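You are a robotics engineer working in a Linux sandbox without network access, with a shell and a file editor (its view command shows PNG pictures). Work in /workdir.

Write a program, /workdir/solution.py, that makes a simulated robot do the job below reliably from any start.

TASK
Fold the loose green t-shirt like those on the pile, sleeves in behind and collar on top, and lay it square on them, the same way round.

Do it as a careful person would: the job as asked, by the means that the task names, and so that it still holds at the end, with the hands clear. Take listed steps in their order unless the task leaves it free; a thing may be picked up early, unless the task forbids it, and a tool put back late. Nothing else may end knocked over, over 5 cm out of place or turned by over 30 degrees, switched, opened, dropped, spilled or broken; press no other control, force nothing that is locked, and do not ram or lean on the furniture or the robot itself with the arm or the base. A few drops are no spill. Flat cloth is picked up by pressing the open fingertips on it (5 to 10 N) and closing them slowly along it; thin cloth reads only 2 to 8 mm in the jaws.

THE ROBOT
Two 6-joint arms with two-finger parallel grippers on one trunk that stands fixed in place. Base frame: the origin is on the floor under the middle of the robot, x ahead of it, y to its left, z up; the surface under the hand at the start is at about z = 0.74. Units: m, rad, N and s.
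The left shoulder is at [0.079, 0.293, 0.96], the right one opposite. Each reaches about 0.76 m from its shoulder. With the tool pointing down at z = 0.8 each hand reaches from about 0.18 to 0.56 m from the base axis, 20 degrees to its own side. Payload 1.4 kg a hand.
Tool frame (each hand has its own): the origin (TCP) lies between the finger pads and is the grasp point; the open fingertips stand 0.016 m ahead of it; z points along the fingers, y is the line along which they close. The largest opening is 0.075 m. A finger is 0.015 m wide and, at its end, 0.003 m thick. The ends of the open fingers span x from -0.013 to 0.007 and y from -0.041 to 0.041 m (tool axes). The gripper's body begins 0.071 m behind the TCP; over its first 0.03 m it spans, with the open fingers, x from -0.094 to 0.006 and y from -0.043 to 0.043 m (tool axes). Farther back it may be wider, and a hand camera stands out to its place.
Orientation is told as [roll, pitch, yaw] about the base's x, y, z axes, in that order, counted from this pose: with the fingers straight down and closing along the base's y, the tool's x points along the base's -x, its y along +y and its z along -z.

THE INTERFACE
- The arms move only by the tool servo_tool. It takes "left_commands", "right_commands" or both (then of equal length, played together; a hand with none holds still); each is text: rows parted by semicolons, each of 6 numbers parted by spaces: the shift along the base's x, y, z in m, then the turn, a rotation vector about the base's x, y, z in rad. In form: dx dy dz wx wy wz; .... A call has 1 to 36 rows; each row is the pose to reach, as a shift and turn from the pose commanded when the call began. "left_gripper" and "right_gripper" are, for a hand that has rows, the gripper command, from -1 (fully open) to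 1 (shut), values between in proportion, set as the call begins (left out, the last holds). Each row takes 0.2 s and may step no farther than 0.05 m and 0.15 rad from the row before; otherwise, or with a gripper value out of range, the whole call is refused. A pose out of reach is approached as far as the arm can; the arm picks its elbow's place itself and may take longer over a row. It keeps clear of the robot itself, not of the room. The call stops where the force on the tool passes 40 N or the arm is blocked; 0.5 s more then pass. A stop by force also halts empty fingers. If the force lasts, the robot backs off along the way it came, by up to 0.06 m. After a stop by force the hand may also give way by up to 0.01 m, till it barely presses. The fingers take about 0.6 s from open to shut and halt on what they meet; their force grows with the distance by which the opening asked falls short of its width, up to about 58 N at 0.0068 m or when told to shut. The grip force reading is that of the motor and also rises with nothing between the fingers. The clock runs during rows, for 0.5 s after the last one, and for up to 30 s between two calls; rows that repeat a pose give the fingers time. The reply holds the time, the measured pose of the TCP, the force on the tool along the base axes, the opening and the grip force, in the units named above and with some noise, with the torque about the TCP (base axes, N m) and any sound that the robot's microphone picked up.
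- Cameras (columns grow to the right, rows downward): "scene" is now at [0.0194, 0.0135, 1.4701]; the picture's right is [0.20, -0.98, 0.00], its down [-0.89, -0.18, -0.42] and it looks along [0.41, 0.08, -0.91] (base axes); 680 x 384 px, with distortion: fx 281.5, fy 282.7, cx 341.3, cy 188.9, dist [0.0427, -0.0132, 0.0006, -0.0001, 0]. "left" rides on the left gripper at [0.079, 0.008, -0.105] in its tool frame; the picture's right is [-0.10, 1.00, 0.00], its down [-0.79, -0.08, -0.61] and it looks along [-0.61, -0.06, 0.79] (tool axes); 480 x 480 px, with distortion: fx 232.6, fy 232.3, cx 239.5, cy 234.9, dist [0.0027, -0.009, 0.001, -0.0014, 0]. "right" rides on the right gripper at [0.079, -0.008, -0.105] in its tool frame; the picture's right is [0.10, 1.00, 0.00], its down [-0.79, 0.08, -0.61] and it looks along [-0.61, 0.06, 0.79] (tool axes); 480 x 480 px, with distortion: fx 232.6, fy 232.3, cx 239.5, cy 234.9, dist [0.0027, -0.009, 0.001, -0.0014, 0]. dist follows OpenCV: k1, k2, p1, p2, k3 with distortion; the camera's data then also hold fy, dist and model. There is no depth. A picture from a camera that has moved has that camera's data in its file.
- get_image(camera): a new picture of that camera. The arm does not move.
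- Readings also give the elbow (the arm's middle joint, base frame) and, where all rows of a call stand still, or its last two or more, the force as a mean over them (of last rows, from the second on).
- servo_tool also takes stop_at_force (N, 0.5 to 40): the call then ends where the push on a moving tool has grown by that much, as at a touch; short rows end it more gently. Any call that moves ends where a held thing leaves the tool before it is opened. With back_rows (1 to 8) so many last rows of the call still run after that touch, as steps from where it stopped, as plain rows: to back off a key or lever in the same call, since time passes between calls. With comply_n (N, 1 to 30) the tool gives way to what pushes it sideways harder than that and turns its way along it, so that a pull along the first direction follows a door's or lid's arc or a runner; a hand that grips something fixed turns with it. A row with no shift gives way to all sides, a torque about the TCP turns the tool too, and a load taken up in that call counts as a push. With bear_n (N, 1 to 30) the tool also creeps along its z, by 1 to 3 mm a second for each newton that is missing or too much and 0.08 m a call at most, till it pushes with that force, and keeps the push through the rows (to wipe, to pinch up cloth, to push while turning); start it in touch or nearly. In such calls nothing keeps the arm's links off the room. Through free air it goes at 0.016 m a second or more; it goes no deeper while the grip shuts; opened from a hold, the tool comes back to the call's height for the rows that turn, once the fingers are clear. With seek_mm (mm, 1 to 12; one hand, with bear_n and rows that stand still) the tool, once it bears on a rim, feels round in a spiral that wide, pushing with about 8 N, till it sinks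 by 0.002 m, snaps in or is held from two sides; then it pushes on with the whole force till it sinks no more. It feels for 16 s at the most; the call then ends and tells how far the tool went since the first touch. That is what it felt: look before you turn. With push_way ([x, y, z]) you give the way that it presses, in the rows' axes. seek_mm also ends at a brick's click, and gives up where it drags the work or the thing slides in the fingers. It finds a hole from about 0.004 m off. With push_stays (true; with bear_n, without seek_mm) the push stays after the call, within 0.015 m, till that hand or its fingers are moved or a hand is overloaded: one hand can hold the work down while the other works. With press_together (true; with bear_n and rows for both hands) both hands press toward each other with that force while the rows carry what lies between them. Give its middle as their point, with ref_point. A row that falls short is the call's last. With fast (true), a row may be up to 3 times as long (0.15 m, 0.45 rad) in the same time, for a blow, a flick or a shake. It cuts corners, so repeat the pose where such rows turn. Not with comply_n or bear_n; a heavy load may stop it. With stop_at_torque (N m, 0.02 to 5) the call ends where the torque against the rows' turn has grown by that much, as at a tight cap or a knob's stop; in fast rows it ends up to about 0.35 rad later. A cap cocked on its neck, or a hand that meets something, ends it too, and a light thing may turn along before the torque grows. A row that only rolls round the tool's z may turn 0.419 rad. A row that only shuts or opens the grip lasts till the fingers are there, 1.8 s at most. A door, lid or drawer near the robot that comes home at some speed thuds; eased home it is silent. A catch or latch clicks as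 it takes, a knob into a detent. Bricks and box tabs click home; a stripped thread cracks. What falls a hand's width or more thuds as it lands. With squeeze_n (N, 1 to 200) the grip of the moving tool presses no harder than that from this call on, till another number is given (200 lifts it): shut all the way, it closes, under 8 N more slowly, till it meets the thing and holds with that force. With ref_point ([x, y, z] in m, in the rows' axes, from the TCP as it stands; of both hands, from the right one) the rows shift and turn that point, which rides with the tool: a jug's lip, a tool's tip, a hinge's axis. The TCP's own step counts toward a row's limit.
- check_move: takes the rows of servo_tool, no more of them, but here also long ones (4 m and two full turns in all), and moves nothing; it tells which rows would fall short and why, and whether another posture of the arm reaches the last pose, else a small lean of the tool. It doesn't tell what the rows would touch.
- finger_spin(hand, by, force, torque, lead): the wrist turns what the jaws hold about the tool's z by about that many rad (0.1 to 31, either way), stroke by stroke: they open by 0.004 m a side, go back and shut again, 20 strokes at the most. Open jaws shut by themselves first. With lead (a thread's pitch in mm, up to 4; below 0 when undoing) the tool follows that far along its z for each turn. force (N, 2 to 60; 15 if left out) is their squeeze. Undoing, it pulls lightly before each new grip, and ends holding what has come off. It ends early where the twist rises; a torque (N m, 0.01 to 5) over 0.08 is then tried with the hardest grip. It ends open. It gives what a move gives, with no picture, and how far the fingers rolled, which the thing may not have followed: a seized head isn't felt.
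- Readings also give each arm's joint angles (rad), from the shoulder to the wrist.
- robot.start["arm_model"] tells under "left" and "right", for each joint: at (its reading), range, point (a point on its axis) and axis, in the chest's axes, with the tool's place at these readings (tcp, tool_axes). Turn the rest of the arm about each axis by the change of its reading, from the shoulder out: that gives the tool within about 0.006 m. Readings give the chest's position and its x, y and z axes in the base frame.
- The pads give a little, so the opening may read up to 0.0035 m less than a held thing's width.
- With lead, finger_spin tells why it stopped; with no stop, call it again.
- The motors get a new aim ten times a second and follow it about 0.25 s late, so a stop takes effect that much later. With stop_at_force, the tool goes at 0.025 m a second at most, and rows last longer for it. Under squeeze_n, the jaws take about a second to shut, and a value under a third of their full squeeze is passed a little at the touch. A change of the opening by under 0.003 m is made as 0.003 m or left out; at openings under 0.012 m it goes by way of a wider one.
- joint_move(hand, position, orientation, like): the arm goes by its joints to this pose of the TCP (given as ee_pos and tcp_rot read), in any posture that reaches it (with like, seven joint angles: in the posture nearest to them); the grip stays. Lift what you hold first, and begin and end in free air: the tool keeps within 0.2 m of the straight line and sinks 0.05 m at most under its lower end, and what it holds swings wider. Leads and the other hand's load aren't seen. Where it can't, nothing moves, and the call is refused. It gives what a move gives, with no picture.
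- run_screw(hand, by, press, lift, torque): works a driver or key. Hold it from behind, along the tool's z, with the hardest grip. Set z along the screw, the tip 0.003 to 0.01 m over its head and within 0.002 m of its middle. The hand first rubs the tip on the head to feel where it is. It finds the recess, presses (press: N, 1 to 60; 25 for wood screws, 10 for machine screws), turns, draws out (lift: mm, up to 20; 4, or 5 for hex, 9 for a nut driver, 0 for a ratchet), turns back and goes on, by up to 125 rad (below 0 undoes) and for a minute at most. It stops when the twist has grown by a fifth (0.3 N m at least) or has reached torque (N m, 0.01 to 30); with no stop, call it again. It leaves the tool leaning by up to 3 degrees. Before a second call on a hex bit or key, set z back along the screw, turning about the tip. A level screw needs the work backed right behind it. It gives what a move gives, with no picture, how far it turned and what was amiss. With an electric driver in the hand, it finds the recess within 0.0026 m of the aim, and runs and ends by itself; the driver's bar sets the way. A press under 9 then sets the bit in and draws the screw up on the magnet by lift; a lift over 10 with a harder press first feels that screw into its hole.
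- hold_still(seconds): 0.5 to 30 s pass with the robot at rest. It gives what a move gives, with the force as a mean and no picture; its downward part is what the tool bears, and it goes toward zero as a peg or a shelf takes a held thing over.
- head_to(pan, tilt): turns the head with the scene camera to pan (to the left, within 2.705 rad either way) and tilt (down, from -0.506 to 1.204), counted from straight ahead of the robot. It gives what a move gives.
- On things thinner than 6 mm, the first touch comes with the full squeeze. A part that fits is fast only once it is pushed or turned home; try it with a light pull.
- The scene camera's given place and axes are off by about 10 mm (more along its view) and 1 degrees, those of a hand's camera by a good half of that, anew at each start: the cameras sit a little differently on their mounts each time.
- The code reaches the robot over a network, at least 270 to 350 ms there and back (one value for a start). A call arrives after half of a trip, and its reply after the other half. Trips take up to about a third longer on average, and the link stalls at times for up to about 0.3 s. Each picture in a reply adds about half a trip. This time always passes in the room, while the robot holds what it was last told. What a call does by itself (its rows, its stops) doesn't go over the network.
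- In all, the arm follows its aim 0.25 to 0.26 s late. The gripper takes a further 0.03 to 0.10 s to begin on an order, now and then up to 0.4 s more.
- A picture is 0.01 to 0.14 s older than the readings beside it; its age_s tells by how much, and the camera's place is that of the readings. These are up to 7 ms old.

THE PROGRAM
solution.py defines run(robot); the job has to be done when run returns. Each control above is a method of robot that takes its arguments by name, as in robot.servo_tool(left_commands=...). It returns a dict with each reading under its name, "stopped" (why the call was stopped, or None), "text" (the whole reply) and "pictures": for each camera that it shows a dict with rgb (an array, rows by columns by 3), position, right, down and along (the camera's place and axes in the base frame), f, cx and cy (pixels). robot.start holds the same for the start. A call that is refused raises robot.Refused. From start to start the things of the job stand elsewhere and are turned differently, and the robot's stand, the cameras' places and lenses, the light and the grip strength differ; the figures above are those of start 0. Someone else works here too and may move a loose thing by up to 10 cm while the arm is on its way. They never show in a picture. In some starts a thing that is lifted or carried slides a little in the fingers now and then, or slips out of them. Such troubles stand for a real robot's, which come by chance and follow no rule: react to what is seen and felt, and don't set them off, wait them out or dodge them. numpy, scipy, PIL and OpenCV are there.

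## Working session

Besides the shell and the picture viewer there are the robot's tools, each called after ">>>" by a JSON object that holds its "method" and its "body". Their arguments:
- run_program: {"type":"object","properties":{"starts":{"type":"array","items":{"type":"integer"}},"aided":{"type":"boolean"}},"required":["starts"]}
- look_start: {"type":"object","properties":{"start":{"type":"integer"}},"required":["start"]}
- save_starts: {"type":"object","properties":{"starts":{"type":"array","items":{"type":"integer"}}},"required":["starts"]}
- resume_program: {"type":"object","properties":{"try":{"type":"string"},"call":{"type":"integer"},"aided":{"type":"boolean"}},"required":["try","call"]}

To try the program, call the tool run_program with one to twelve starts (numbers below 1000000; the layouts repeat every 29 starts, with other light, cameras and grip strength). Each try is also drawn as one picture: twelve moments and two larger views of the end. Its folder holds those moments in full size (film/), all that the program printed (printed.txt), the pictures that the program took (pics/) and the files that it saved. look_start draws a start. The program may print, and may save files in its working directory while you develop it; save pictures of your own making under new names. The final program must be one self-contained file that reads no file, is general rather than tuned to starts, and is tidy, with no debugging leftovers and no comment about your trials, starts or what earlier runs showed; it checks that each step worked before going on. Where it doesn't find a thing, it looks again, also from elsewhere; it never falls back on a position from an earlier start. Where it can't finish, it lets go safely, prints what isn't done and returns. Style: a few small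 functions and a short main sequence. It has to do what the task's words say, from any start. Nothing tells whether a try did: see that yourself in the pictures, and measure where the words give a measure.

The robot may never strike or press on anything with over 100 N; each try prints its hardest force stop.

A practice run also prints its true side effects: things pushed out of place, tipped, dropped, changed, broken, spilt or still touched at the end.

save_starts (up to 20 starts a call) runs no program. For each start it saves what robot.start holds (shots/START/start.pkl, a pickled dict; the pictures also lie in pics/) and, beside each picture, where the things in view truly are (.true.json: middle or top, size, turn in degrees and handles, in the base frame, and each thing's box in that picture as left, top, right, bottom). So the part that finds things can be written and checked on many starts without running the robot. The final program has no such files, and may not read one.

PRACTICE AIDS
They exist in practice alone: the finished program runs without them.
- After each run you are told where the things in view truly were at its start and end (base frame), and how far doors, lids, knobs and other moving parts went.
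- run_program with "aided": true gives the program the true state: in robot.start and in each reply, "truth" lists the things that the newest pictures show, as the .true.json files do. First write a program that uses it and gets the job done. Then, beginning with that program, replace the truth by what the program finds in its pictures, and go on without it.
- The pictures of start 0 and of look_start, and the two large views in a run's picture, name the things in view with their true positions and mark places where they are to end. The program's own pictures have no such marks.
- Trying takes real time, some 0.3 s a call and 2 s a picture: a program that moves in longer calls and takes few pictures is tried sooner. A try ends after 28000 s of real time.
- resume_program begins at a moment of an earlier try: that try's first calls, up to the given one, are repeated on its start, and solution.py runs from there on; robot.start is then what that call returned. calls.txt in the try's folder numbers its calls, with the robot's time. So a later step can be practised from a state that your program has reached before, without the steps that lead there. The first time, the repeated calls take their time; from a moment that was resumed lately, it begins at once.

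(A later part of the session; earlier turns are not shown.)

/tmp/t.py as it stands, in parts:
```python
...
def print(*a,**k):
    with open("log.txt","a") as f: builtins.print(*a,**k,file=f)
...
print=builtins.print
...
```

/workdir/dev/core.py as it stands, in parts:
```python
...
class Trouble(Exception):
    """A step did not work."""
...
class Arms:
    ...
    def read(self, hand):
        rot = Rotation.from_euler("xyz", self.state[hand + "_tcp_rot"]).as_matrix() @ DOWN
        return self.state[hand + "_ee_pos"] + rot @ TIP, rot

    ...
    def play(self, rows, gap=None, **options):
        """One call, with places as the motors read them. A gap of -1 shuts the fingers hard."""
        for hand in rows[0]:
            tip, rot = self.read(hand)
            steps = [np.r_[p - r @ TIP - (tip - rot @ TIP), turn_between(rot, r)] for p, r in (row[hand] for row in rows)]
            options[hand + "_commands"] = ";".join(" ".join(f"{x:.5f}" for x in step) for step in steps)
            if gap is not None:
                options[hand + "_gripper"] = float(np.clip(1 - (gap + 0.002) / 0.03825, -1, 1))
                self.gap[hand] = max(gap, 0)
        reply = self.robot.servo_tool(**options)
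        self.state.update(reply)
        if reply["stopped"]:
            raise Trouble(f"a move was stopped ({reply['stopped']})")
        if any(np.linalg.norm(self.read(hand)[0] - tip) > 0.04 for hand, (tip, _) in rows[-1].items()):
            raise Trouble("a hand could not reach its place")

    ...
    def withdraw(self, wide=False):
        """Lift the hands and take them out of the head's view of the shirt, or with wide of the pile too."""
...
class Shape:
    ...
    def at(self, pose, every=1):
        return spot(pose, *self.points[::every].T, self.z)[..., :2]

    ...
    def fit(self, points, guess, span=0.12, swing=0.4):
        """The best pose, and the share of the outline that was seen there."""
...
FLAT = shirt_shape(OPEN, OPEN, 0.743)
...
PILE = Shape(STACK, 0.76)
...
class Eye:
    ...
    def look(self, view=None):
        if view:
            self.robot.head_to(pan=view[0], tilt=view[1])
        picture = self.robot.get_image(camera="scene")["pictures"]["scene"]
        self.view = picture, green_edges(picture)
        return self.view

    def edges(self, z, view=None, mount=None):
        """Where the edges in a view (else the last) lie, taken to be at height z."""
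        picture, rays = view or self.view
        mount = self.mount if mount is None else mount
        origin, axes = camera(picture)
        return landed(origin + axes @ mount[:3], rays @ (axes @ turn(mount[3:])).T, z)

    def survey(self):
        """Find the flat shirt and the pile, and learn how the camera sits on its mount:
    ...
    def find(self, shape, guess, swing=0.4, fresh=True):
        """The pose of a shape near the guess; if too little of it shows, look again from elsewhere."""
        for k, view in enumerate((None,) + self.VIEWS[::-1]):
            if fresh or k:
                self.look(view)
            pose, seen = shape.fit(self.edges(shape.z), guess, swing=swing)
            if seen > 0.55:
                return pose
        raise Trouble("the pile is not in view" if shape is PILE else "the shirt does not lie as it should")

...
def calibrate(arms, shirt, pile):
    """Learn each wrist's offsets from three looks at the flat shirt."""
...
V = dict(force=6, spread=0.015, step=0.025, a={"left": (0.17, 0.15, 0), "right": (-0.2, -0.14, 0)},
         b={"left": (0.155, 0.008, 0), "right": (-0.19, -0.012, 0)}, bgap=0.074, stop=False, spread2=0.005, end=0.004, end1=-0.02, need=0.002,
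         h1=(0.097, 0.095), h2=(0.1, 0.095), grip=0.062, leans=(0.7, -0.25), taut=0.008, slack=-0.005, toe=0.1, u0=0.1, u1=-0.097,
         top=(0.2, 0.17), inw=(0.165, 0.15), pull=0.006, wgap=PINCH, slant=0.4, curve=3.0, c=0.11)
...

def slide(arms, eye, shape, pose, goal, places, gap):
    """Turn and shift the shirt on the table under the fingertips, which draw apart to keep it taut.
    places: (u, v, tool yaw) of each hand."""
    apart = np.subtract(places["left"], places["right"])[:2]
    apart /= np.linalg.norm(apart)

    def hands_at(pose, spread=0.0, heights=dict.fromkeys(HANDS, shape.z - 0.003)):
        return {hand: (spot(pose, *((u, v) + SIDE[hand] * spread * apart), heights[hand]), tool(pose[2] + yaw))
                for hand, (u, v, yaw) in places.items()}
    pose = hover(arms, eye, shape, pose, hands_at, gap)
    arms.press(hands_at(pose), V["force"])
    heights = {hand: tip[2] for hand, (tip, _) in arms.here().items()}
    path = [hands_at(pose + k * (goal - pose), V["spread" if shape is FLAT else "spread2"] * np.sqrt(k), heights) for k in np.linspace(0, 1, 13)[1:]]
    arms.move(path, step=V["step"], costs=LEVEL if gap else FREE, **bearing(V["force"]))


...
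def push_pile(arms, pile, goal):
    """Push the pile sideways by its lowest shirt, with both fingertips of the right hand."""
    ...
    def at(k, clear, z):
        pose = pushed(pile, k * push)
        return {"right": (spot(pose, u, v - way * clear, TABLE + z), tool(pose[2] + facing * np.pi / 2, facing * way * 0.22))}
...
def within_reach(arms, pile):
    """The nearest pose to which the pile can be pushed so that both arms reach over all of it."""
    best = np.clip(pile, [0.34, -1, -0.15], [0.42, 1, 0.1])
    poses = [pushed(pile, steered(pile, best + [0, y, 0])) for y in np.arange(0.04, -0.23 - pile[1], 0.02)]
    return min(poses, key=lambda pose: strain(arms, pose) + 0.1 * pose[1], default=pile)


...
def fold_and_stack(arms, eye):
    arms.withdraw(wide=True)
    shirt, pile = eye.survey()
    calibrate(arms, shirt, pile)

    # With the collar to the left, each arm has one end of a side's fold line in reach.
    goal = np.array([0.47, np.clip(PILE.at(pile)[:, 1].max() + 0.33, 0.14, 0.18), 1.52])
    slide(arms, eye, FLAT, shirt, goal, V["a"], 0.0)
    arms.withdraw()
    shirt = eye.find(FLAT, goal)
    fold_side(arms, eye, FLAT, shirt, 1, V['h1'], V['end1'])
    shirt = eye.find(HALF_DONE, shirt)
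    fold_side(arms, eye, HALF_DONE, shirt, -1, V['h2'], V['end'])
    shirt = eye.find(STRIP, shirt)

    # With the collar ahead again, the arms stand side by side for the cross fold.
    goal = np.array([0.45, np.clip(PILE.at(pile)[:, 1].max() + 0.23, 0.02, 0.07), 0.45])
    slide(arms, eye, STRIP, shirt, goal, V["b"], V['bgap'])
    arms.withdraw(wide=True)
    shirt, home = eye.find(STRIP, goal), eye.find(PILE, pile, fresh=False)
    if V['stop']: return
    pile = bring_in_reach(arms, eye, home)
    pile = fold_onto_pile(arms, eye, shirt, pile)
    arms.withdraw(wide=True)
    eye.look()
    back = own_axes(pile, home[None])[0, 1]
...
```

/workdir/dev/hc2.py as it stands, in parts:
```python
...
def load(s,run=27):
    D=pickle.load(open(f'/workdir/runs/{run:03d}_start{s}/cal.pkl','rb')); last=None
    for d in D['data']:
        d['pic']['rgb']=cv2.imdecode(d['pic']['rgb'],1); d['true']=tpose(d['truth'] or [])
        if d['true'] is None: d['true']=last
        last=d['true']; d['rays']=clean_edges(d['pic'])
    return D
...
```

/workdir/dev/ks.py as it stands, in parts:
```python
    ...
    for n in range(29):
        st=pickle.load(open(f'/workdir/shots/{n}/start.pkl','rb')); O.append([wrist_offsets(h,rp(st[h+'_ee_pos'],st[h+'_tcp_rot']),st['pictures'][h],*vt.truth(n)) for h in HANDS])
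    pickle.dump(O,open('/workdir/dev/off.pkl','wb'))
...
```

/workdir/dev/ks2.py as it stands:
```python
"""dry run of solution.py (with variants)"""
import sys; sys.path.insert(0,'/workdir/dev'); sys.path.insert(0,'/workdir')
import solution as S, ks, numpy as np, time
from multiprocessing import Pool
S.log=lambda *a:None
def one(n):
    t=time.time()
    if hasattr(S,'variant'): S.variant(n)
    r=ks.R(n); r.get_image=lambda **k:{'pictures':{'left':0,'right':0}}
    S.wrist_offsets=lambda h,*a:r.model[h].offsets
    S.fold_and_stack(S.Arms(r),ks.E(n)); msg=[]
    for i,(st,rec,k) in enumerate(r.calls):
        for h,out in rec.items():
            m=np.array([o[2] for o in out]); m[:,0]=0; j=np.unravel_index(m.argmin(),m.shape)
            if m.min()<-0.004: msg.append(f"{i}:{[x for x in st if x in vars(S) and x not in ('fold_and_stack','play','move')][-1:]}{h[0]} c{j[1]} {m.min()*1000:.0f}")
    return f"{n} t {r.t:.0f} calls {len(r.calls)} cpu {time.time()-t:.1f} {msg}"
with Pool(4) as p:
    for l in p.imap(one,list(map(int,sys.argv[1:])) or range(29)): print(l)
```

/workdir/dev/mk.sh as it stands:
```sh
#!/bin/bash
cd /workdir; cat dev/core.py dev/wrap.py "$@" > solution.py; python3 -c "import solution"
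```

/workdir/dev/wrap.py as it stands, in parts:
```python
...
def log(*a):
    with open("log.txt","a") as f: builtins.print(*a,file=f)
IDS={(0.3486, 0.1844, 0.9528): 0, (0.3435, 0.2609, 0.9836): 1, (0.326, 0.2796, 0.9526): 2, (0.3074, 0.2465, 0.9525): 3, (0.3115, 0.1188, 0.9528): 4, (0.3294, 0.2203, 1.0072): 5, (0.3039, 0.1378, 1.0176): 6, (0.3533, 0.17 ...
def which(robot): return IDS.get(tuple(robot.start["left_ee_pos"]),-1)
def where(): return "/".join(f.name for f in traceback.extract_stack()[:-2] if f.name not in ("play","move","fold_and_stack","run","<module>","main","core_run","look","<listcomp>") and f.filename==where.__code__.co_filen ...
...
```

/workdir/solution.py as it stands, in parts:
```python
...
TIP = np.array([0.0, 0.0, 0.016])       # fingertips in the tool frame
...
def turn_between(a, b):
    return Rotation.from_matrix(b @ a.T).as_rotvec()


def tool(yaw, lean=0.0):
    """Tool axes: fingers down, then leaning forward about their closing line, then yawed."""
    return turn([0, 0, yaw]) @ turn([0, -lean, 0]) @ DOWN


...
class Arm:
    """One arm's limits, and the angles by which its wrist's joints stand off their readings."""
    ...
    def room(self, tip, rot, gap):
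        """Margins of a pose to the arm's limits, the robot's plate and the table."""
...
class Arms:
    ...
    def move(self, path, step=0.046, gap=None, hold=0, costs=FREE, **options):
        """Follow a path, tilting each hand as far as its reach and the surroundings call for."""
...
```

```bash
cd /workdir; python3 - <<'E'
s=open('dev/core.py').read()
s=s.replace('''            pose, seen = shape.fit(self.edges(shape.z), guess, swing=swing)
            if seen > 0.55:''','''            pose, self.seen = shape.fit(self.edges(shape.z), guess, swing=swing)
            if self.seen > 0.55:''')
s=s.replace("def slide(arms, eye, shape, pose, goal, places, gap):","def slide(arms, eye, shape, pose, goal, places, gap, spread):")
s=s.replace('''V["spread" if shape is FLAT else "spread2"] * np.sqrt(k)''','spread * np.sqrt(k)')
s=s.replace('''rows[-1].items()):
            raise Trouble("a hand could not''','''rows[-1].items()) and "bear_n" not in options:
            raise Trouble("a hand could not''')
s=s.replace('V["a"], 0.0)','V["a"], 0.0, V["spread"])').replace("""V["b"], V['bgap'])""","""V["b"], V['bgap'], V['spread2'])""")
open('dev/core.py','w').write(s)
w=open('dev/wrap.py').read()
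import pickle,glob,re
ids={}
for d in glob.glob('shots/*'):
    n=int(d.split('/')[1])
    if n>=29: st=pickle.load(open(d+'/start.pkl','rb')); ids[round(st['pictures']['scene']['f'],1),round(st['pictures']['left']['f'],1)]=n; print(n,st['left_ee_pos'])
w=re.sub(r'def which\(robot\).*\n',f'''MORE={ids}
def which(robot): return MORE.get(tuple(round(robot.start.get("pictures",{{}}).get(c,{{"f":0}})["f"],1) for c in ("scene","left")),IDS.get(tuple(robot.start["left_ee_pos"]),-1))
''',w)
open('dev/wrap.py','w').write(w)
E
cat > dev/var.py <<'E'
PLAN={6:(4,0.015,0,0.11,0),35:(6,0.015,0.074,0.08,0),64:(6,0.025,0,0.14,0),19:(6,0.025,0,0.11,0),48:(5,0.014,0.074,0.08,0),77:(5,0.014,0,0.14,0),
      11:(5,0.015,0.074,0.11,1),18:(5,0.015,0,0.11,1),0:(5,0.015,0.074,0.11,0),8:(5,0.015,0,0.08,0),26:(5,0.015,0.074,0.14,0),4:(5,0.015,0,0.11,0)}
def variant(n):
    f,st,g,c,b=PLAN.get(n,PLAN[6]); V.update(force=f,step=st,agap=g,c=c,forceB=b); log(V)
def fold_and_stack(arms, eye):
    arms.withdraw(wide=True)
    shirt, pile = eye.survey()
    calibrate(arms, shirt, pile)
    goal = np.array([0.47, np.clip(PILE.at(pile)[:, 1].max() + 0.33, 0.14, 0.18), 1.52])
    for attempt in range(3):
        if shirt[2]<1.15 or attempt==2: slide(arms, eye, FLAT, shirt, goal, V["a"], V['agap'], V['spread'])
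        else: slide(arms, eye, FLAT, shirt, goal, {"left":(0.16,-0.13,-1.0),"right":(-0.185,0.11,-0.5)}, V['agap'], 0.03)
        arms.withdraw(wide=True)
        shirt = eye.find(FLAT, goal)
        if getattr(eye,'seen',1)>0.9 and abs(shirt[2]-goal[2])<0.15 and not (V['forceB'] and attempt==0): break
    home=eye.find(PILE,pile,fresh=False)
    goal=within_reach(arms,home)
    push_pile(arms,home,goal)
    pile=eye.find(PILE,goal)
    push_pile(arms,pile,home+[max(0.178-PILE.at(home)[:,0].min(),0),0,0])
    eye.find(PILE,home)
E
dev/mk.sh dev/var.py; python3 dev/ks2.py 6 19 11 18 0 8 26 4 14
```

```text
64 [0.2983, 0.1491, 0.9994]
35 [0.3046, 0.1361, 1.0156]
77 [0.3088, 0.1285, 0.993]
48 [0.302, 0.1478, 1.0217]
6 t 62 calls 17 cpu 4.0 []
19 t 65 calls 17 cpu 2.8 []
11 t 86 calls 22 cpu 4.5 []
18 t 84 calls 22 cpu 3.4 []
0 t 67 calls 17 cpu 3.0 []
8 t 63 calls 17 cpu 2.3 []
26 t 67 calls 17 cpu 2.2 []
4 t 71 calls 17 cpu 2.1 []
14 t 72 calls 17 cpu 2.0 []
```

```bash
cd /workdir; python3 - <<'E'
import json
for n in (6,35,64,19,48,77):
    T=json.load(open(f'shots/{n}/pics/000_scene.true.json'))['things']; print(n,[(t['centre'],t.get('yaw')) for t in T])
E
```

```text
6 [([0.486, 0.037, 0.742], None), ([0.365, -0.396, 0.771], -60.0), ([0.357, -0.394, 0.75], -63.0)]
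35 [([0.486, 0.037, 0.742], None), ([0.365, -0.396, 0.771], -60.0), ([0.357, -0.394, 0.75], -63.0)]
64 [([0.486, 0.037, 0.742], None), ([0.365, -0.396, 0.771], -60.0), ([0.357, -0.394, 0.75], -63.0)]
19 [([0.456, 0.066, 0.742], None), ([0.378, -0.414, 0.771], -111.0), ([0.374, -0.406, 0.75], -114.0)]
48 [([0.456, 0.066, 0.742], None), ([0.378, -0.413, 0.771], -111.0), ([0.375, -0.406, 0.75], -114.0)]
77 [([0.456, 0.066, 0.742], None), ([0.378, -0.414, 0.771], -111.0), ([0.374, -0.406, 0.75], -114.0)]
```

>>> {"method": "run_program", "body": {"starts": [6,35,64,19,48,77,11,18,0,8,26,4], "aided": true}}

```text
start 6: the program ran to its end; ended at 81 s after 36 calls; force stops 0; side effects: none; picture: runs/030_start6/film.png
truly, at the start (base frame, m): green t-shirt middle [0.486, 0.037, 0.742], its own corners (two of the hem, then the upper outer ends) [[0.193, 0.158, 0.742], [0.272, -0.198, 0.743], [0.669, -0.203, 0.743], [0.55, 0.332, 0.743]], the middle of its top edge [0.704, 0.086, 0.742], 100% lying open; folded green t-shirt middle [0.365, -0.396, 0.771], turned -60.0 degrees; folded green t-shirt middle [0.357, -0.394, 0.75], turned -63.0 degrees
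truly, at the end (base frame, m): green t-shirt middle [0.462, 0.139, 0.742], its own corners (two of the hem, then the upper outer ends) [[0.239, -0.082, 0.742], [0.596, -0.148, 0.744], [0.752, 0.215, 0.742], [0.215, 0.311, 0.742]], the middle of its top edge [0.498, 0.358, 0.742], 100% lying open; folded green t-shirt middle [0.359, -0.394, 0.771], turned -64.0 degrees; folded green t-shirt middle [0.35, -0.387, 0.75], turned -66.0 degrees

start 35: the program ran to its end; ended at 116 s after 51 calls; force stops 0; side effects: none; picture: runs/030_start35/film.png
truly, at the start (base frame, m): green t-shirt middle [0.486, 0.037, 0.742], its own corners (two of the hem, then the upper outer ends) [[0.193, 0.158, 0.742], [0.272, -0.198, 0.743], [0.669, -0.203, 0.743], [0.55, 0.332, 0.743]], the middle of its top edge [0.704, 0.086, 0.742], 100% lying open; folded green t-shirt middle [0.365, -0.396, 0.771], turned -60.0 degrees; folded green t-shirt middle [0.357, -0.394, 0.75], turned -63.0 degrees
truly, at the end (base frame, m): green t-shirt middle [0.481, 0.146, 0.742], its own corners (two of the hem, then the upper outer ends) [[0.271, -0.089, 0.742], [0.616, -0.126, 0.742], [0.766, 0.24, 0.742], [0.23, 0.291, 0.742]], the middle of its top edge [0.509, 0.361, 0.742], 99% lying open; folded green t-shirt middle [0.328, -0.422, 0.771], turned -65.0 degrees; folded green t-shirt middle [0.352, -0.412, 0.75], turned -71.0 degrees

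start 64: the program ran to its end; ended at 51 s after 25 calls; force stops 0; side effects: none; picture: runs/030_start64/film.png
truly, at the start (base frame, m): green t-shirt middle [0.486, 0.037, 0.742], its own corners (two of the hem, then the upper outer ends) [[0.193, 0.158, 0.742], [0.272, -0.198, 0.743], [0.669, -0.203, 0.743], [0.55, 0.332, 0.743]], the middle of its top edge [0.704, 0.086, 0.742], 100% lying open; folded green t-shirt middle [0.365, -0.396, 0.771], turned -60.0 degrees; folded green t-shirt middle [0.357, -0.394, 0.75], turned -63.0 degrees
truly, at the end (base frame, m): green t-shirt middle [0.437, 0.132, 0.742], its own corners (two of the hem, then the upper outer ends) [[0.183, -0.041, 0.742], [0.522, -0.172, 0.742], [0.736, 0.165, 0.742], [0.216, 0.332, 0.741]], the middle of its top edge [0.504, 0.341, 0.742], 100% lying open; folded green t-shirt middle [0.365, -0.396, 0.771], turned -60.0 degrees; folded green t-shirt middle [0.357, -0.394, 0.75], turned -63.0 degrees
The shirt is not folded on the pile: a hand could not reach its place.

start 19: the program ran to its end; ended at 116 s after 51 calls; force stops 0; side effects: none; picture: runs/030_start19/film.png
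truly, at the start (base frame, m): green t-shirt middle [0.456, 0.066, 0.742], its own corners (two of the hem, then the upper outer ends) [[0.189, 0.238, 0.742], [0.204, -0.127, 0.743], [0.594, -0.203, 0.743], [0.571, 0.346, 0.743]], the middle of its top edge [0.68, 0.075, 0.742], 100% lying open; folded green t-shirt middle [0.378, -0.414, 0.771], turned -111.0 degrees; folded green t-shirt middle [0.374, -0.406, 0.75], turned -114.0 degrees
truly, at the end (base frame, m): green t-shirt middle [0.48, 0.16, 0.742], its own corners (two of the hem, then the upper outer ends) [[0.295, -0.093, 0.742], [0.642, -0.102, 0.743], [0.758, 0.275, 0.742], [0.213, 0.288, 0.742]], the middle of its top edge [0.487, 0.381, 0.742], 100% lying open; folded green t-shirt middle [0.377, -0.4, 0.771], turned -113.0 degrees; folded green t-shirt middle [0.374, -0.394, 0.75], turned -116.0 degrees

start 48: the program ran to its end; ended at 62 s after 34 calls; force stops 0; side effects: none; picture: runs/030_start48/film.png
truly, at the start (base frame, m): green t-shirt middle [0.456, 0.066, 0.742], its own corners (two of the hem, then the upper outer ends) [[0.189, 0.238, 0.742], [0.204, -0.127, 0.743], [0.594, -0.202, 0.743], [0.571, 0.346, 0.743]], the middle of its top edge [0.68, 0.076, 0.742], 100% lying open; folded green t-shirt middle [0.378, -0.413, 0.771], turned -111.0 degrees; folded green t-shirt middle [0.375, -0.406, 0.75], turned -114.0 degrees
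truly, at the end (base frame, m): green t-shirt middle [0.387, 0.14, 0.744], its own corners (two of the hem, then the upper outer ends) [[0.134, 0.11, 0.703], [0.354, -0.161, 0.742], [0.683, 0.088, 0.742], [0.203, 0.336, 0.742]], the middle of its top edge [0.491, 0.307, 0.742], 92% lying open; folded green t-shirt middle [0.378, -0.413, 0.771], turned -111.0 degrees; folded green t-shirt middle [0.375, -0.406, 0.75], turned -114.0 degrees
The shirt is not folded on the pile: the shirt does not lie as it should.

start 77: the program ran to its end; ended at 84 s after 36 calls; force stops 0; side effects: none; picture: runs/030_start77/film.png
truly, at the start (base frame, m): green t-shirt middle [0.456, 0.066, 0.742], its own corners (two of the hem, then the upper outer ends) [[0.189, 0.238, 0.742], [0.204, -0.127, 0.743], [0.594, -0.203, 0.743], [0.571, 0.346, 0.743]], the middle of its top edge [0.68, 0.075, 0.742], 100% lying open; folded green t-shirt middle [0.378, -0.414, 0.771], turned -111.0 degrees; folded green t-shirt middle [0.374, -0.406, 0.75], turned -114.0 degrees
truly, at the end (base frame, m): green t-shirt middle [0.479, 0.148, 0.742], its own corners (two of the hem, then the upper outer ends) [[0.276, -0.087, 0.742], [0.634, -0.129, 0.742], [0.76, 0.242, 0.742], [0.222, 0.299, 0.742]], the middle of its top edge [0.5, 0.37, 0.742], 100% lying open; folded green t-shirt middle [0.376, -0.397, 0.771], turned -113.0 degrees; folded green t-shirt middle [0.372, -0.393, 0.75], turned -116.0 degrees

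start 11: the program ran to its end; ended at 109 s after 48 calls; force stops 0; side effects: shirt pile was pushed out of place; picture: runs/030_start11/film.png
truly, at the start (base frame, m): green t-shirt middle [0.487, 0.067, 0.742], its own corners (two of the hem, then the upper outer ends) [[0.212, 0.225, 0.742], [0.245, -0.138, 0.743], [0.638, -0.195, 0.742], [0.589, 0.351, 0.743]], the middle of its top edge [0.71, 0.087, 0.742], 100% lying open; folded green t-shirt middle [0.328, -0.374, 0.771], turned -56.0 degrees; folded green t-shirt middle [0.32, -0.373, 0.75], turned -58.0 degrees
truly, at the end (base frame, m): green t-shirt middle [0.471, 0.157, 0.742], its own corners (two of the hem, then the upper outer ends) [[0.278, -0.092, 0.742], [0.629, -0.105, 0.746], [0.749, 0.269, 0.742], [0.21, 0.288, 0.742]], the middle of its top edge [0.484, 0.377, 0.742], 100% lying open; folded green t-shirt middle [0.304, -0.264, 0.771], turned -67.0 degrees; folded green t-shirt middle [0.297, -0.265, 0.75], turned -70.0 degrees
The shirt is not folded on the pile: a hand could not reach its place.

start 18: the program ran to its end; ended at 110 s after 48 calls; force stops 0; side effects: shirt pile was pushed out of place; picture: runs/030_start18/film.png
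truly, at the start (base frame, m): green t-shirt middle [0.457, 0.045, 0.742], its own corners (two of the hem, then the upper outer ends) [[0.193, 0.221, 0.742], [0.202, -0.144, 0.743], [0.591, -0.226, 0.743], [0.577, 0.323, 0.743]], the middle of its top edge [0.681, 0.051, 0.742], 100% lying open; folded green t-shirt middle [0.295, -0.428, 0.771], turned -68.0 degrees; folded green t-shirt middle [0.287, -0.425, 0.75], turned -71.0 degrees
truly, at the end (base frame, m): green t-shirt middle [0.485, 0.15, 0.742], its own corners (two of the hem, then the upper outer ends) [[0.286, -0.093, 0.742], [0.647, -0.108, 0.743], [0.761, 0.259, 0.741], [0.225, 0.279, 0.742]], the middle of its top edge [0.496, 0.37, 0.742], 100% lying open; folded green t-shirt middle [0.289, -0.336, 0.771], turned -76.0 degrees; folded green t-shirt middle [0.282, -0.335, 0.75], turned -78.0 degrees
The shirt is not folded on the pile: a hand could not reach its place.

start 0: the program ran to its end; ended at 84 s after 36 calls; force stops 0; side effects: none; picture: runs/030_start0/film.png
truly, at the start (base frame, m): green t-shirt middle [0.451, 0.04, 0.742], its own corners (two of the hem, then the upper outer ends) [[0.183, 0.209, 0.742], [0.201, -0.155, 0.743], [0.591, -0.227, 0.743], [0.564, 0.321, 0.743]], the middle of its top edge [0.675, 0.052, 0.742], 100% lying open; folded green t-shirt middle [0.274, -0.411, 0.771], turned -86.0 degrees; folded green t-shirt middle [0.268, -0.406, 0.75], turned -88.0 degrees
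truly, at the end (base frame, m): green t-shirt middle [0.473, 0.134, 0.743], its own corners (two of the hem, then the upper outer ends) [[0.283, -0.101, 0.752], [0.606, -0.141, 0.752], [0.756, 0.225, 0.742], [0.216, 0.289, 0.741]], the middle of its top edge [0.494, 0.352, 0.742], 100% lying open; folded green t-shirt middle [0.301, -0.397, 0.771], turned -87.0 degrees; folded green t-shirt middle [0.294, -0.397, 0.75], turned -90.0 degrees

start 8: the program ran to its end; ended at 79 s after 36 calls; force stops 0; side effects: none; picture: runs/030_start8/film.png
truly, at the start (base frame, m): green t-shirt middle [0.469, 0.054, 0.742], its own corners (two of the hem, then the upper outer ends) [[0.215, 0.243, 0.742], [0.204, -0.121, 0.743], [0.588, -0.224, 0.743], [0.604, 0.324, 0.743]], the middle of its top edge [0.693, 0.047, 0.742], 100% lying open; folded green t-shirt middle [0.398, -0.412, 0.771], turned -60.0 degrees; folded green t-shirt middle [0.39, -0.41, 0.75], turned -63.0 degrees
truly, at the end (base frame, m): green t-shirt middle [0.481, 0.145, 0.742], its own corners (two of the hem, then the upper outer ends) [[0.282, -0.093, 0.742], [0.641, -0.129, 0.742], [0.76, 0.241, 0.742], [0.223, 0.293, 0.742]], the middle of its top edge [0.498, 0.367, 0.742], 100% lying open; folded green t-shirt middle [0.399, -0.405, 0.771], turned -64.0 degrees; folded green t-shirt middle [0.391, -0.397, 0.75], turned -65.0 degrees

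start 26: the program ran to its end; ended at 83 s after 36 calls; force stops 0; side effects: none; picture: runs/030_start26/film.png
truly, at the start (base frame, m): green t-shirt middle [0.46, 0.102, 0.742], its own corners (two of the hem, then the upper outer ends) [[0.167, 0.224, 0.742], [0.246, -0.132, 0.743], [0.643, -0.139, 0.743], [0.524, 0.397, 0.743]], the middle of its top edge [0.679, 0.15, 0.742], 100% lying open; folded green t-shirt middle [0.311, -0.365, 0.771], turned -71.0 degrees; folded green t-shirt middle [0.304, -0.362, 0.75], turned -74.0 degrees
truly, at the end (base frame, m): green t-shirt middle [0.478, 0.139, 0.742], its own corners (two of the hem, then the upper outer ends) [[0.28, -0.093, 0.742], [0.632, -0.134, 0.742], [0.756, 0.236, 0.742], [0.22, 0.287, 0.741]], the middle of its top edge [0.494, 0.355, 0.742], 100% lying open; folded green t-shirt middle [0.314, -0.348, 0.771], turned -74.0 degrees; folded green t-shirt middle [0.307, -0.349, 0.75], turned -77.0 degrees

start 4: the program ran to its end; ended at 88 s after 36 calls; force stops 0; side effects: none; picture: runs/030_start4/film.png
truly, at the start (base frame, m): green t-shirt middle [0.513, -0.018, 0.742], its own corners (two of the hem, then the upper outer ends) [[0.248, 0.156, 0.742], [0.259, -0.208, 0.743], [0.648, -0.288, 0.743], [0.631, 0.26, 0.743]], the middle of its top edge [0.737, -0.011, 0.742], 100% lying open; folded green t-shirt middle [0.427, -0.472, 0.771], turned -69.0 degrees; folded green t-shirt middle [0.419, -0.469, 0.75], turned -71.0 degrees
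truly, at the end (base frame, m): green t-shirt middle [0.481, 0.143, 0.742], its own corners (two of the hem, then the upper outer ends) [[0.282, -0.098, 0.742], [0.643, -0.131, 0.742], [0.76, 0.245, 0.742], [0.22, 0.288, 0.742]], the middle of its top edge [0.495, 0.365, 0.742], 100% lying open; folded green t-shirt middle [0.441, -0.449, 0.771], turned -70.0 degrees; folded green t-shirt middle [0.435, -0.452, 0.75], turned -73.0 degrees
```

```bash
cd /workdir; for s in 6 35 64 19 48 77 11 18 0 8 26 4; do echo "== $s"; grep -E "servo slide t|>>|fit \['FLAT|note push|push_pile t" runs/030_start$s/log.txt | tail -n +3 | cut -c1-240 | awk '/push_pile t/{c++; if(c%3!=2) next} {print}'; grep "^   pile" runs/030_start$s/log.txt | uniq | tr '\n' ' '; echo; done
```

```text
== 6
24 servo slide t=47.8  | l n29 [0.332 0.326 0.741] e[12 -2 -3] w[-2 -3  0] F[3.1, 0.5, 6.1] gap 0.0016 | r n29 [ 0.616 -0.087  0.732] e[2 1 2] w[ 0  0 -1] F[-2.0, -0.9, 4.5] gap 0.0012
   fit ['FLAT'] [0.4582 0.1278] 79.8 seen 1.0
   note push [ 0.364 -0.393  0.52 ] [ 0.012  0.038 -0.114] to [ 0.358 -0.354  0.406] u -0.059 -1
28 servo push_pile t=60.9  | r n13 [ 0.35  -0.462  0.752] e[-1 -1 -6] w[0 0 1] F[2.2, -3.7, -1.9] gap 0.0741
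   note push [ 0.349 -0.357  0.494] [-0.005 -0.039  0.026] to [ 0.364 -0.393  0.52 ] u 0.002 -1
33 servo push_pile t=74.0  | r n13 [ 0.304 -0.287  0.749] e[-1  2  0] w[ 0  0 -1] F[-1.9, 0.7, 1.6] gap 0.0741
   pile [0.365, -0.396, 30.0]    pile [0.35, -0.36, 28.0]    pile [0.359, -0.394, 26.0] 
== 35
24 servo slide t=47.1  | l n30 [0.328 0.327 0.742] e[ 9 -1 -1] w[-1 -2  0] F[2.7, 0.5, 10.9] gap 0.0747 | r n30 [ 0.616 -0.087  0.74 ] e[ 4  0 10] w[ 1 -1  0] F[3.0, -0.4, -1.0] gap 0.0741
   fit ['FLAT'] [0.4341 0.1145] 74.7 seen 0.93
31 servo slide t=64.2  | l n10 [0.627 0.307 0.746] e[  1 -10   2] w[-2  0  0] F[-2.0, -2.6, 7.6] gap 0.0747 | r n10 [ 0.339 -0.078  0.746] e[-1  3  0] w[ 0  0 -1] F[0.0, 3.7, 8.2] gap 0.0741
   fit ['FLAT'] [0.4552 0.1556] 83.3 seen 0.63
39 servo slide t=83.9  | l n9 [0.325 0.331 0.74 ] e[6 2 0] w[ 0 -1  0] F[-1.0, 2.0, 7.2] gap 0.0747 | r n9 [ 0.627 -0.081  0.734] e[15  5  0] w[ 2 -4  1] F[-3.4, -1.9, 14.1] gap 0.0738
   fit ['FLAT'] [0.4807 0.13  ] 84.1 seen 0.88
   note push [ 0.344 -0.413  0.517] [ 0.018  0.057 -0.171] to [ 0.337 -0.354  0.346] u -0.058 -1
43 servo push_pile t=96.6  | r n15 [ 0.328 -0.462  0.755] e[ 1 -3 -3] w[-1 -1  0] F[2.1, -2.3, -1.1] gap 0.0741
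   note push [ 0.336 -0.362  0.431] [-0.015 -0.049  0.086] to [ 0.344 -0.413  0.517] u 0.022 -1
48 servo push_pile t=109.4  | r n14 [ 0.304 -0.297  0.747] e[ 1  0 -1] w[0 0 0] F[0.5, 1.4, -0.2] gap 0.0741
   pile [0.365, -0.396, 30.0]    pile [0.338, -0.429, 37.0]    pile [0.326, -0.364, 26.0]    pile [0.328, -0.422, 25.0] 
== 64
24 servo slide t=45.1  | l n19 [0.339 0.326 0.74 ] e[18 -3 -3] w[-1 -4  0] F[3.1, 0.4, 8.4] gap 0.0014 | r n19 [ 0.575 -0.117  0.733] e[-36 -27   5] w[-6  9 -4] F[-14.7, -8.1, 20.7] gap 0.0016
   pile [0.365, -0.396, 30.0] 
== 19
24 servo slide t=44.0  | l n21 [0.338 0.331 0.743] e[21 -3 -3] w[-2 -5  0] F[2.6, 0.9, 10.0] gap 0.0006 | r n21 [ 0.614 -0.082  0.743] e[ 3 -2  2] w[-1 -1 -1] F[-0.7, -0.1, 7.5] gap 0.0021
   fit ['FLAT'] [0.4814 0.0986] 73.3 seen 0.69
31 servo slide t=61.3  | l n9 [0.635 0.309 0.751] e[ 9 -8 -1] w[-2 -2  0] F[4.0, -1.9, 7.3] gap 0.0008 | r n9 [ 0.331 -0.063  0.743] e[-3  3  0] w[1 1 0] F[-1.9, -0.3, 5.9] gap 0.0021
   fit ['FLAT'] [0.5004 0.1338] 86.7 seen 0.62
39 servo slide t=79.6  | l n7 [0.331 0.33  0.744] e[14 -4  1] w[-2 -3  1] F[2.8, 0.6, 5.9] gap 0.0008 | r n7 [ 0.626 -0.075  0.744] e[15  5 -1] w[ 1 -4  1] F[5.3, 1.5, 5.6] gap 0.0018
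   fit ['FLAT'] [0.4807 0.1452] 88.6 seen 0.91
   note push [ 0.377 -0.413 -0.364] [-0.015  0.058  0.174] to [ 0.378 -0.353 -0.19 ] u 0.051 -1
43 servo push_pile t=93.8  | r n15 [ 0.411 -0.465  0.749] e[ 2 -1 -3] w[ 0  0 -1] F[0.6, -1.1, -0.5] gap 0.0748
   note push [ 0.391 -0.351 -0.216] [ 0.005 -0.063 -0.148] to [ 0.377 -0.413 -0.364] u 0.016 1
48 servo push_pile t=109.0  | r n15 [ 0.438 -0.304  0.748] e[ 1  2 -3] w[0 0 0] F[0.6, 0.9, -1.1] gap 0.0748
   pile [0.378, -0.414, -21.0]    pile [0.392, -0.351, -13.0]    pile [0.377, -0.4, -23.0] 
== 48
24 servo slide t=47.2  | l n34 [0.322 0.334 0.745] e[ 5 -1 -2] w[ 0 -1  0] F[2.7, 1.6, 6.2] gap 0.0746 | r n34 [ 0.609 -0.084  0.759] e[-2 -4 19] w[0 1 0] F[-4.3, -1.9, 0.1] gap 0.0749
   fit ['FLAT'] [0.3778 0.0931] 61.9 seen 0.55
   fit ['FLAT'] [0.3752 0.0931] 62.1 seen 0.54
   fit ['FLAT'] [0.3739 0.0942] 61.7 seen 0.55
   fit ['FLAT'] [0.3743 0.0939] 62.3 seen 0.53
   fit ['FLAT'] [0.378  0.0931] 62.0 seen 0.55
   pile [0.378, -0.413, -21.0] 
== 77
24 servo slide t=46.9  | l n33 [0.335 0.331 0.744] e[18 -3 -2] w[-2 -4  0] F[3.6, 0.8, 7.5] gap 0.0021 | r n33 [ 0.61  -0.079  0.743] e[0 1 3] w[ 0  0 -1] F[-2.6, -0.8, 4.7] gap 0.0012
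   fit ['FLAT'] [0.479  0.1333] 83.8 seen 1.0
   note push [ 0.379 -0.413 -0.361] [-0.015  0.058  0.174] to [ 0.38  -0.353 -0.187] u 0.051 -1
28 servo push_pile t=61.1  | r n15 [ 0.412 -0.465  0.751] e[ 1 -1 -1] w[ 0  0 -1] F[2.9, -2.4, 0.0] gap 0.0747
   note push [ 0.392 -0.351 -0.23 ] [ 0.006 -0.063 -0.131] to [ 0.379 -0.413 -0.361] u 0.026 1
33 servo push_pile t=76.6  | r n15 [ 0.448 -0.307  0.746] e[ 0  2 -5] w[0 0 0] F[2.5, 1.8, -0.7] gap 0.0747
   pile [0.378, -0.414, -21.0]    pile [0.391, -0.351, -14.0]    pile [0.376, -0.397, -23.0] 
== 11
24 servo slide t=46.9  | l n31 [0.328 0.328 0.74 ] e[ 8 -1 -4] w[-1 -2  0] F[3.2, 1.2, 8.9] gap 0.0738 | r n31 [ 0.607 -0.075  0.747] e[0 3 2] w[1 0 0] F[-6.5, -1.3, 4.7] gap 0.072
   fit ['FLAT'] [0.4746 0.1315] 84.9 seen 1.0
31 servo slide t=63.6  | l n7 [0.63  0.31  0.745] e[ 3 -7  1] w[-1 -1  0] F[-4.5, -2.5, 6.0] gap 0.074 | r n7 [ 0.339 -0.049  0.743] e[ 9 10  0] w[ 3 -1  0] F[3.5, 3.6, 9.4] gap 0.072
   fit ['FLAT'] [0.4858 0.1396] 87.1 seen 0.84
39 servo slide t=82.7  | l n7 [0.329 0.324 0.739] e[ 8 -5  0] w[-1 -1  1] F[4.1, -0.6, 7.6] gap 0.0738 | r n7 [ 0.614 -0.069  0.748] e[7 9 0] w[ 2 -2  0] F[5.7, 1.8, 5.7] gap 0.0748
   fit ['FLAT'] [0.4738 0.1425] 87.6 seen 0.9
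   note push [ 0.33  -0.374  0.604] [ 0.044  0.109 -0.327] to [ 0.323 -0.257  0.276] u -0.059 -1
43 servo push_pile t=96.5  | r n20 [ 0.295 -0.383  0.748] e[ 0 -3 -3] w[0 0 0] F[2.1, -2.0, -1.9] gap 0.0748
   note push [ 0.307 -0.265  0.389] [-0.032 -0.106  0.215] to [ 0.33  -0.374  0.604] u 0.007 1
      >> right hand out of reach, approached as far as the arm can: row 26 (row 26: the arm would meet the robot's body; short by 0.024 m and 0.0 rad)
48 servo push_pile t=109.2  | r n22 [ 0.25  -0.116  0.816] e[-16 154  64] w[  0   0 -12] F[0.2, 0.6, -0.2] gap 0.0748
      >> right hand out of reach, approached as far as the arm can: row 2 (row 2: the arm would meet the robot's body; short by 0.008 m and 0.0 rad)
   pile [0.328, -0.374, 34.0]    pile [0.304, -0.264, 23.0] 
== 18
24 servo slide t=47.4  | l n32 [0.337 0.325 0.741] e[14 -3 -4] w[-2 -4  0] F[3.8, -0.3, 8.0] gap 0.0012 | r n32 [ 0.607 -0.083  0.744] e[ 1 -2  4] w[ 0  0 -1] F[0.4, 0.3, 7.6] gap 0.0016
   fit ['FLAT'] [0.4793 0.1338] 84.3 seen 1.0
31 servo slide t=64.8  | l n7 [0.632 0.307 0.743] e[ 5 -9  0] w[-2 -1  0] F[2.2, -2.5, 6.1] gap 0.0012 | r n7 [ 0.339 -0.056  0.742] e[10 10  0] w[ 2 -2  0] F[3.3, 3.7, 6.4] gap 0.0016
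   fit ['FLAT'] [0.4736 0.1482] 85.4 seen 0.73
39 servo slide t=83.3  | l n7 [0.333 0.328 0.741] e[11  0  0] w[ 0 -3  0] F[2.3, 1.4, 6.2] gap 0.0012 | r n7 [ 0.607 -0.074  0.744] e[1 7 1] w[ 1 -1  0] F[-1.0, 2.9, 5.6] gap 0.0016
   fit ['FLAT'] [0.4847 0.1395] 87.2 seen 0.99
   note push [ 0.296 -0.425  0.387] [ 0.035  0.087 -0.26 ] to [ 0.308 -0.333  0.127] u -0.059 -1
43 servo push_pile t=97.1  | r n18 [ 0.27 -0.45  0.75] e[ 1 -2 -3] w[0 0 0] F[0.7, -1.6, 0.2] gap 0.0748
   note push [ 0.291 -0.334  0.253] [-0.002 -0.095  0.133] to [ 0.319 -0.425  0.387] u -0.018 1
      >> right hand out of reach, approached as far as the arm can: row 25 (row 25: the arm would meet the robot's body; short by 0.007 m and 0.017 rad)
48 servo push_pile t=109.6  | r n19 [ 0.233 -0.194  0.796] e[-21 125  48] w[14  6 -7] F[-0.1, 0.0, 0.7] gap 0.0748
      >> right hand out of reach, approached as far as the arm can: row 1 (row 1: the arm would meet the robot's body; short by 0.003 m and 0.0 rad)
   pile [0.295, -0.428, 22.0]    pile [0.289, -0.336, 14.0] 
== 0
24 servo slide t=46.8  | l n33 [0.329 0.327 0.741] e[ 8 -3 -2] w[-1 -2  0] F[2.0, 1.2, 9.1] gap 0.0747 | r n33 [ 0.611 -0.083  0.738] e[3 3 4] w[ 1 -1  1] F[-2.1, -0.8, 7.2] gap 0.0747
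   fit ['FLAT'] [0.4725 0.1211] 82.9 seen 0.93
   note push [ 0.275 -0.409  0.092] [0.037 0.094 0.   ] to [ 0.304 -0.313  0.092] u -0.047 -1
28 servo push_pile t=60.2  | r n18 [ 0.276 -0.415  0.753] e[-1 -1 -3] w[0 0 0] F[1.1, -2.2, -0.8] gap 0.0722
   note push [ 0.29  -0.314  0.213] [ 0.002 -0.097 -0.121] to [ 0.306 -0.409  0.092] u 0.009 1
33 servo push_pile t=76.1  | r n18 [ 0.304 -0.294  0.749] e[ 0  2 -1] w[0 0 0] F[1.4, 1.9, -0.1] gap 0.0722
   pile [0.274, -0.411, 4.0]    pile [0.287, -0.314, 11.0]    pile [0.301, -0.397, 3.0] 
== 8
24 servo slide t=46.8  | l n32 [0.338 0.331 0.742] e[16 -3 -3] w[-2 -4  0] F[2.4, 0.9, 10.6] gap 0.0013 | r n32 [ 0.603 -0.081  0.744] e[-1  0  2] w[0 0 0] F[-6.4, -1.2, 4.8] gap 0.0016
   fit ['FLAT'] [0.4814 0.1339] 84.7 seen 1.0
   note push [ 0.399 -0.41   0.518] [ 0.018  0.057 -0.171] to [ 0.391 -0.35   0.347] u -0.058 -1
28 servo push_pile t=60.1  | r n15 [ 0.376 -0.481  0.749] e[-2 -4 -2] w[0 0 0] F[2.5, -3.1, 1.3] gap 0.0742
   note push [ 0.379 -0.356  0.487] [-0.008 -0.056  0.031] to [ 0.399 -0.41   0.518] u 0.011 -1
33 servo push_pile t=73.1  | r n14 [ 0.348 -0.301  0.751] e[-3  1 -1] w[0 0 0] F[-1.4, 1.0, 1.7] gap 0.0742
   pile [0.398, -0.412, 30.0]    pile [0.378, -0.357, 28.0]    pile [0.399, -0.405, 26.0] 
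== 26
24 servo slide t=47.8  | l n29 [0.328 0.328 0.743] e[10 -2  1] w[-1 -2  0] F[3.3, 1.2, 8.6] gap 0.0738 | r n29 [ 0.609 -0.077  0.743] e[1 4 4] w[1 0 1] F[-5.0, -1.6, 5.5] gap 0.0749
   fit ['FLAT'] [0.4778 0.1271] 84.4 seen 0.92
   note push [ 0.312 -0.362  0.323] [ 0.013  0.033 -0.1  ] to [ 0.316 -0.326  0.223] u -0.059 -1
28 servo push_pile t=60.0  | r n13 [ 0.284 -0.444  0.749] e[ 0 -2 -2] w[-1  0  0] F[0.2, -2.1, 0.0] gap 0.0749
   note push [ 0.309 -0.328  0.305] [-0.004 -0.034  0.018] to [ 0.316 -0.362  0.323] u 0.0 1
33 servo push_pile t=74.8  | r n12 [ 0.28  -0.25   0.751] e[ 0  2 -2] w[0 0 0] F[1.3, 1.8, -1.3] gap 0.0749
   pile [0.311, -0.365, 19.0]    pile [0.307, -0.329, 18.0]    pile [0.314, -0.348, 16.0] 
== 4
24 servo slide t=47.2  | l n34 [0.329 0.323 0.738] e[11 -3 -7] w[-3 -3  0] F[3.3, 0.4, 6.3] gap 0.0019 | r n34 [ 0.611 -0.08   0.744] e[ 2 -1  3] w[0 0 0] F[-5.2, -2.4, 5.9] gap 0.0013
   fit ['FLAT'] [0.4814 0.1309] 85.3 seen 1.0
   note push [ 0.428 -0.471  0.372] [ 0.025  0.138 -0.272] to [ 0.42  -0.331  0.1  ] u -0.047 -1
28 servo push_pile t=62.4  | r n22 [ 0.384 -0.443  0.749] e[-1 -1 -4] w[0 0 0] F[1.0, -3.2, 0.4] gap 0.0749
   note push [ 0.405 -0.331  0.237] [-0.02  -0.141  0.135] to [ 0.428 -0.471  0.372] u 0.001 1
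33 servo push_pile t=79.5  | r n22 [ 0.384 -0.355  0.745] e[-2  1 -3] w[0 0 0] F[-0.2, 0.9, 0.5] gap 0.0749
   pile [0.427, -0.472, 21.0]    pile [0.403, -0.33, 13.0]    pile [0.441, -0.449, 20.0] 
```

```bash
cd /workdir; grep -l check_move dev/*.py runs/*/solution.py | head; cat > dev/var.py <<'E'
def fold_and_stack(arms, eye):
    arms.withdraw(wide=True)
    arms.move([{"right":(np.array([0.4,-0.25,0.9]),tool(0))}],gap=0.074)
    tip,rot=arms.read("right")
    first=True
    for y in (-0.12,-0.2,-0.32):
        for heading in (0,0.35,0.6):
            for facing in (1,-1):
                for lean in (0.1,0.3):
                    R=tool(heading+facing*np.pi/2,-facing*lean)
                    places=[(np.array([0.36,y,0.85]),R)]+[(np.array([x,y,0.751]),R) for x in np.arange(0.34,0.165,-0.01)]
                    steps=[np.r_[p-r@TIP-(tip-rot@TIP),turn_between(rot,r)] for p,r in places]
                    rep=arms.robot.check_move(right_commands=";".join(" ".join(f"{x:.5f}" for x in s) for s in steps))
                    mine=[round(p[0],2) for p,r in places if Arm("right").room(p,r,0.074)[2:].min()<0][:1]
                    log("MAP",y,heading,facing,lean,mine,rep["text"].replace("\n"," | ")[:600])
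E
dev/mk.sh dev/var.py
```

```text
dev/e1.py
dev/e12.py
dev/e13.py
dev/e4.py
dev/x2.py
runs/004_start1/solution.py
runs/007_start0/solution.py
runs/015_start0/solution.py
runs/015_start11/solution.py
runs/015_start12/solution.py
```

>>> {"method": "run_program", "body": {"starts": [18], "aided": true}}

```text
start 18: the program crashed; ended at 7 s after 3 calls; force stops 0; side effects: none; picture: runs/031_start18/film.png
truly, at the start (base frame, m): green t-shirt middle [0.457, 0.045, 0.742], its own corners (two of the hem, then the upper outer ends) [[0.193, 0.221, 0.742], [0.202, -0.144, 0.743], [0.591, -0.226, 0.743], [0.577, 0.323, 0.743]], the middle of its top edge [0.681, 0.051, 0.742], 100% lying open; folded green t-shirt middle [0.295, -0.428, 0.771], turned -68.0 degrees; folded green t-shirt middle [0.287, -0.425, 0.75], turned -71.0 degrees
truly, at the end (base frame, m): green t-shirt middle [0.457, 0.045, 0.742], its own corners (two of the hem, then the upper outer ends) [[0.193, 0.221, 0.742], [0.202, -0.144, 0.743], [0.591, -0.226, 0.743], [0.577, 0.323, 0.743]], the middle of its top edge [0.681, 0.051, 0.742], 100% lying open; folded green t-shirt middle [0.295, -0.428, 0.771], turned -68.0 degrees; folded green t-shirt middle [0.287, -0.425, 0.75], turned -71.0 degrees
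Traceback (most recent call last):
  File "solution.py", line 681, in run
    try: core_run(Proxy(robot))
         ~~~~~~~~^^^^^^^^^^^^^^
  File "solution.py", line 628, in run
    fold_and_stack(arms, eye)
    ~~~~~~~~~~~~~~^^^^^^^^^^^
  File "solution.py", line 695, in fold_and_stack
    rep=arms.robot.check_move(right_commands=";".join(" ".join(f"{x:.5f}" for x in s) for s in steps))
  File "solution.py", line 652, in call
    e=np.array(rep[h+"_ee_pos"])-s.st[h+"_ee_pos"]-last[:3]; w=turn_between(turn(last[3:])@R(s.st),R(rep))
               ~~~^^^^^^^^^^^^^
KeyError: 'right_ee_pos'
```

```bash
cd /workdir; grep MAP runs/031_start18/log.txt | cut -c1-260
```

```text
(no output)
```

```bash
cd /workdir; sed -i 's/rep=arms.robot.check_move/rep=arms.robot.r.check_move/' dev/var.py; dev/mk.sh dev/var.py
```

```text
(no output)
```

>>> {"method": "run_program", "body": {"starts": [18], "aided": true}}

```text
start 18: the program ran to its end; ended at 20 s after 38 calls; force stops 0; side effects: none; picture: runs/032_start18/film.png
truly, at the start (base frame, m): green t-shirt middle [0.457, 0.045, 0.742], its own corners (two of the hem, then the upper outer ends) [[0.193, 0.221, 0.742], [0.202, -0.144, 0.743], [0.591, -0.226, 0.743], [0.577, 0.323, 0.743]], the middle of its top edge [0.681, 0.051, 0.742], 100% lying open; folded green t-shirt middle [0.295, -0.428, 0.771], turned -68.0 degrees; folded green t-shirt middle [0.287, -0.425, 0.75], turned -71.0 degrees
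truly, at the end (base frame, m): green t-shirt middle [0.457, 0.045, 0.742], its own corners (two of the hem, then the upper outer ends) [[0.193, 0.221, 0.742], [0.202, -0.144, 0.743], [0.591, -0.226, 0.743], [0.577, 0.323, 0.743]], the middle of its top edge [0.681, 0.051, 0.742], 100% lying open; folded green t-shirt middle [0.295, -0.428, 0.771], turned -68.0 degrees; folded green t-shirt middle [0.287, -0.425, 0.75], turned -71.0 degrees
```

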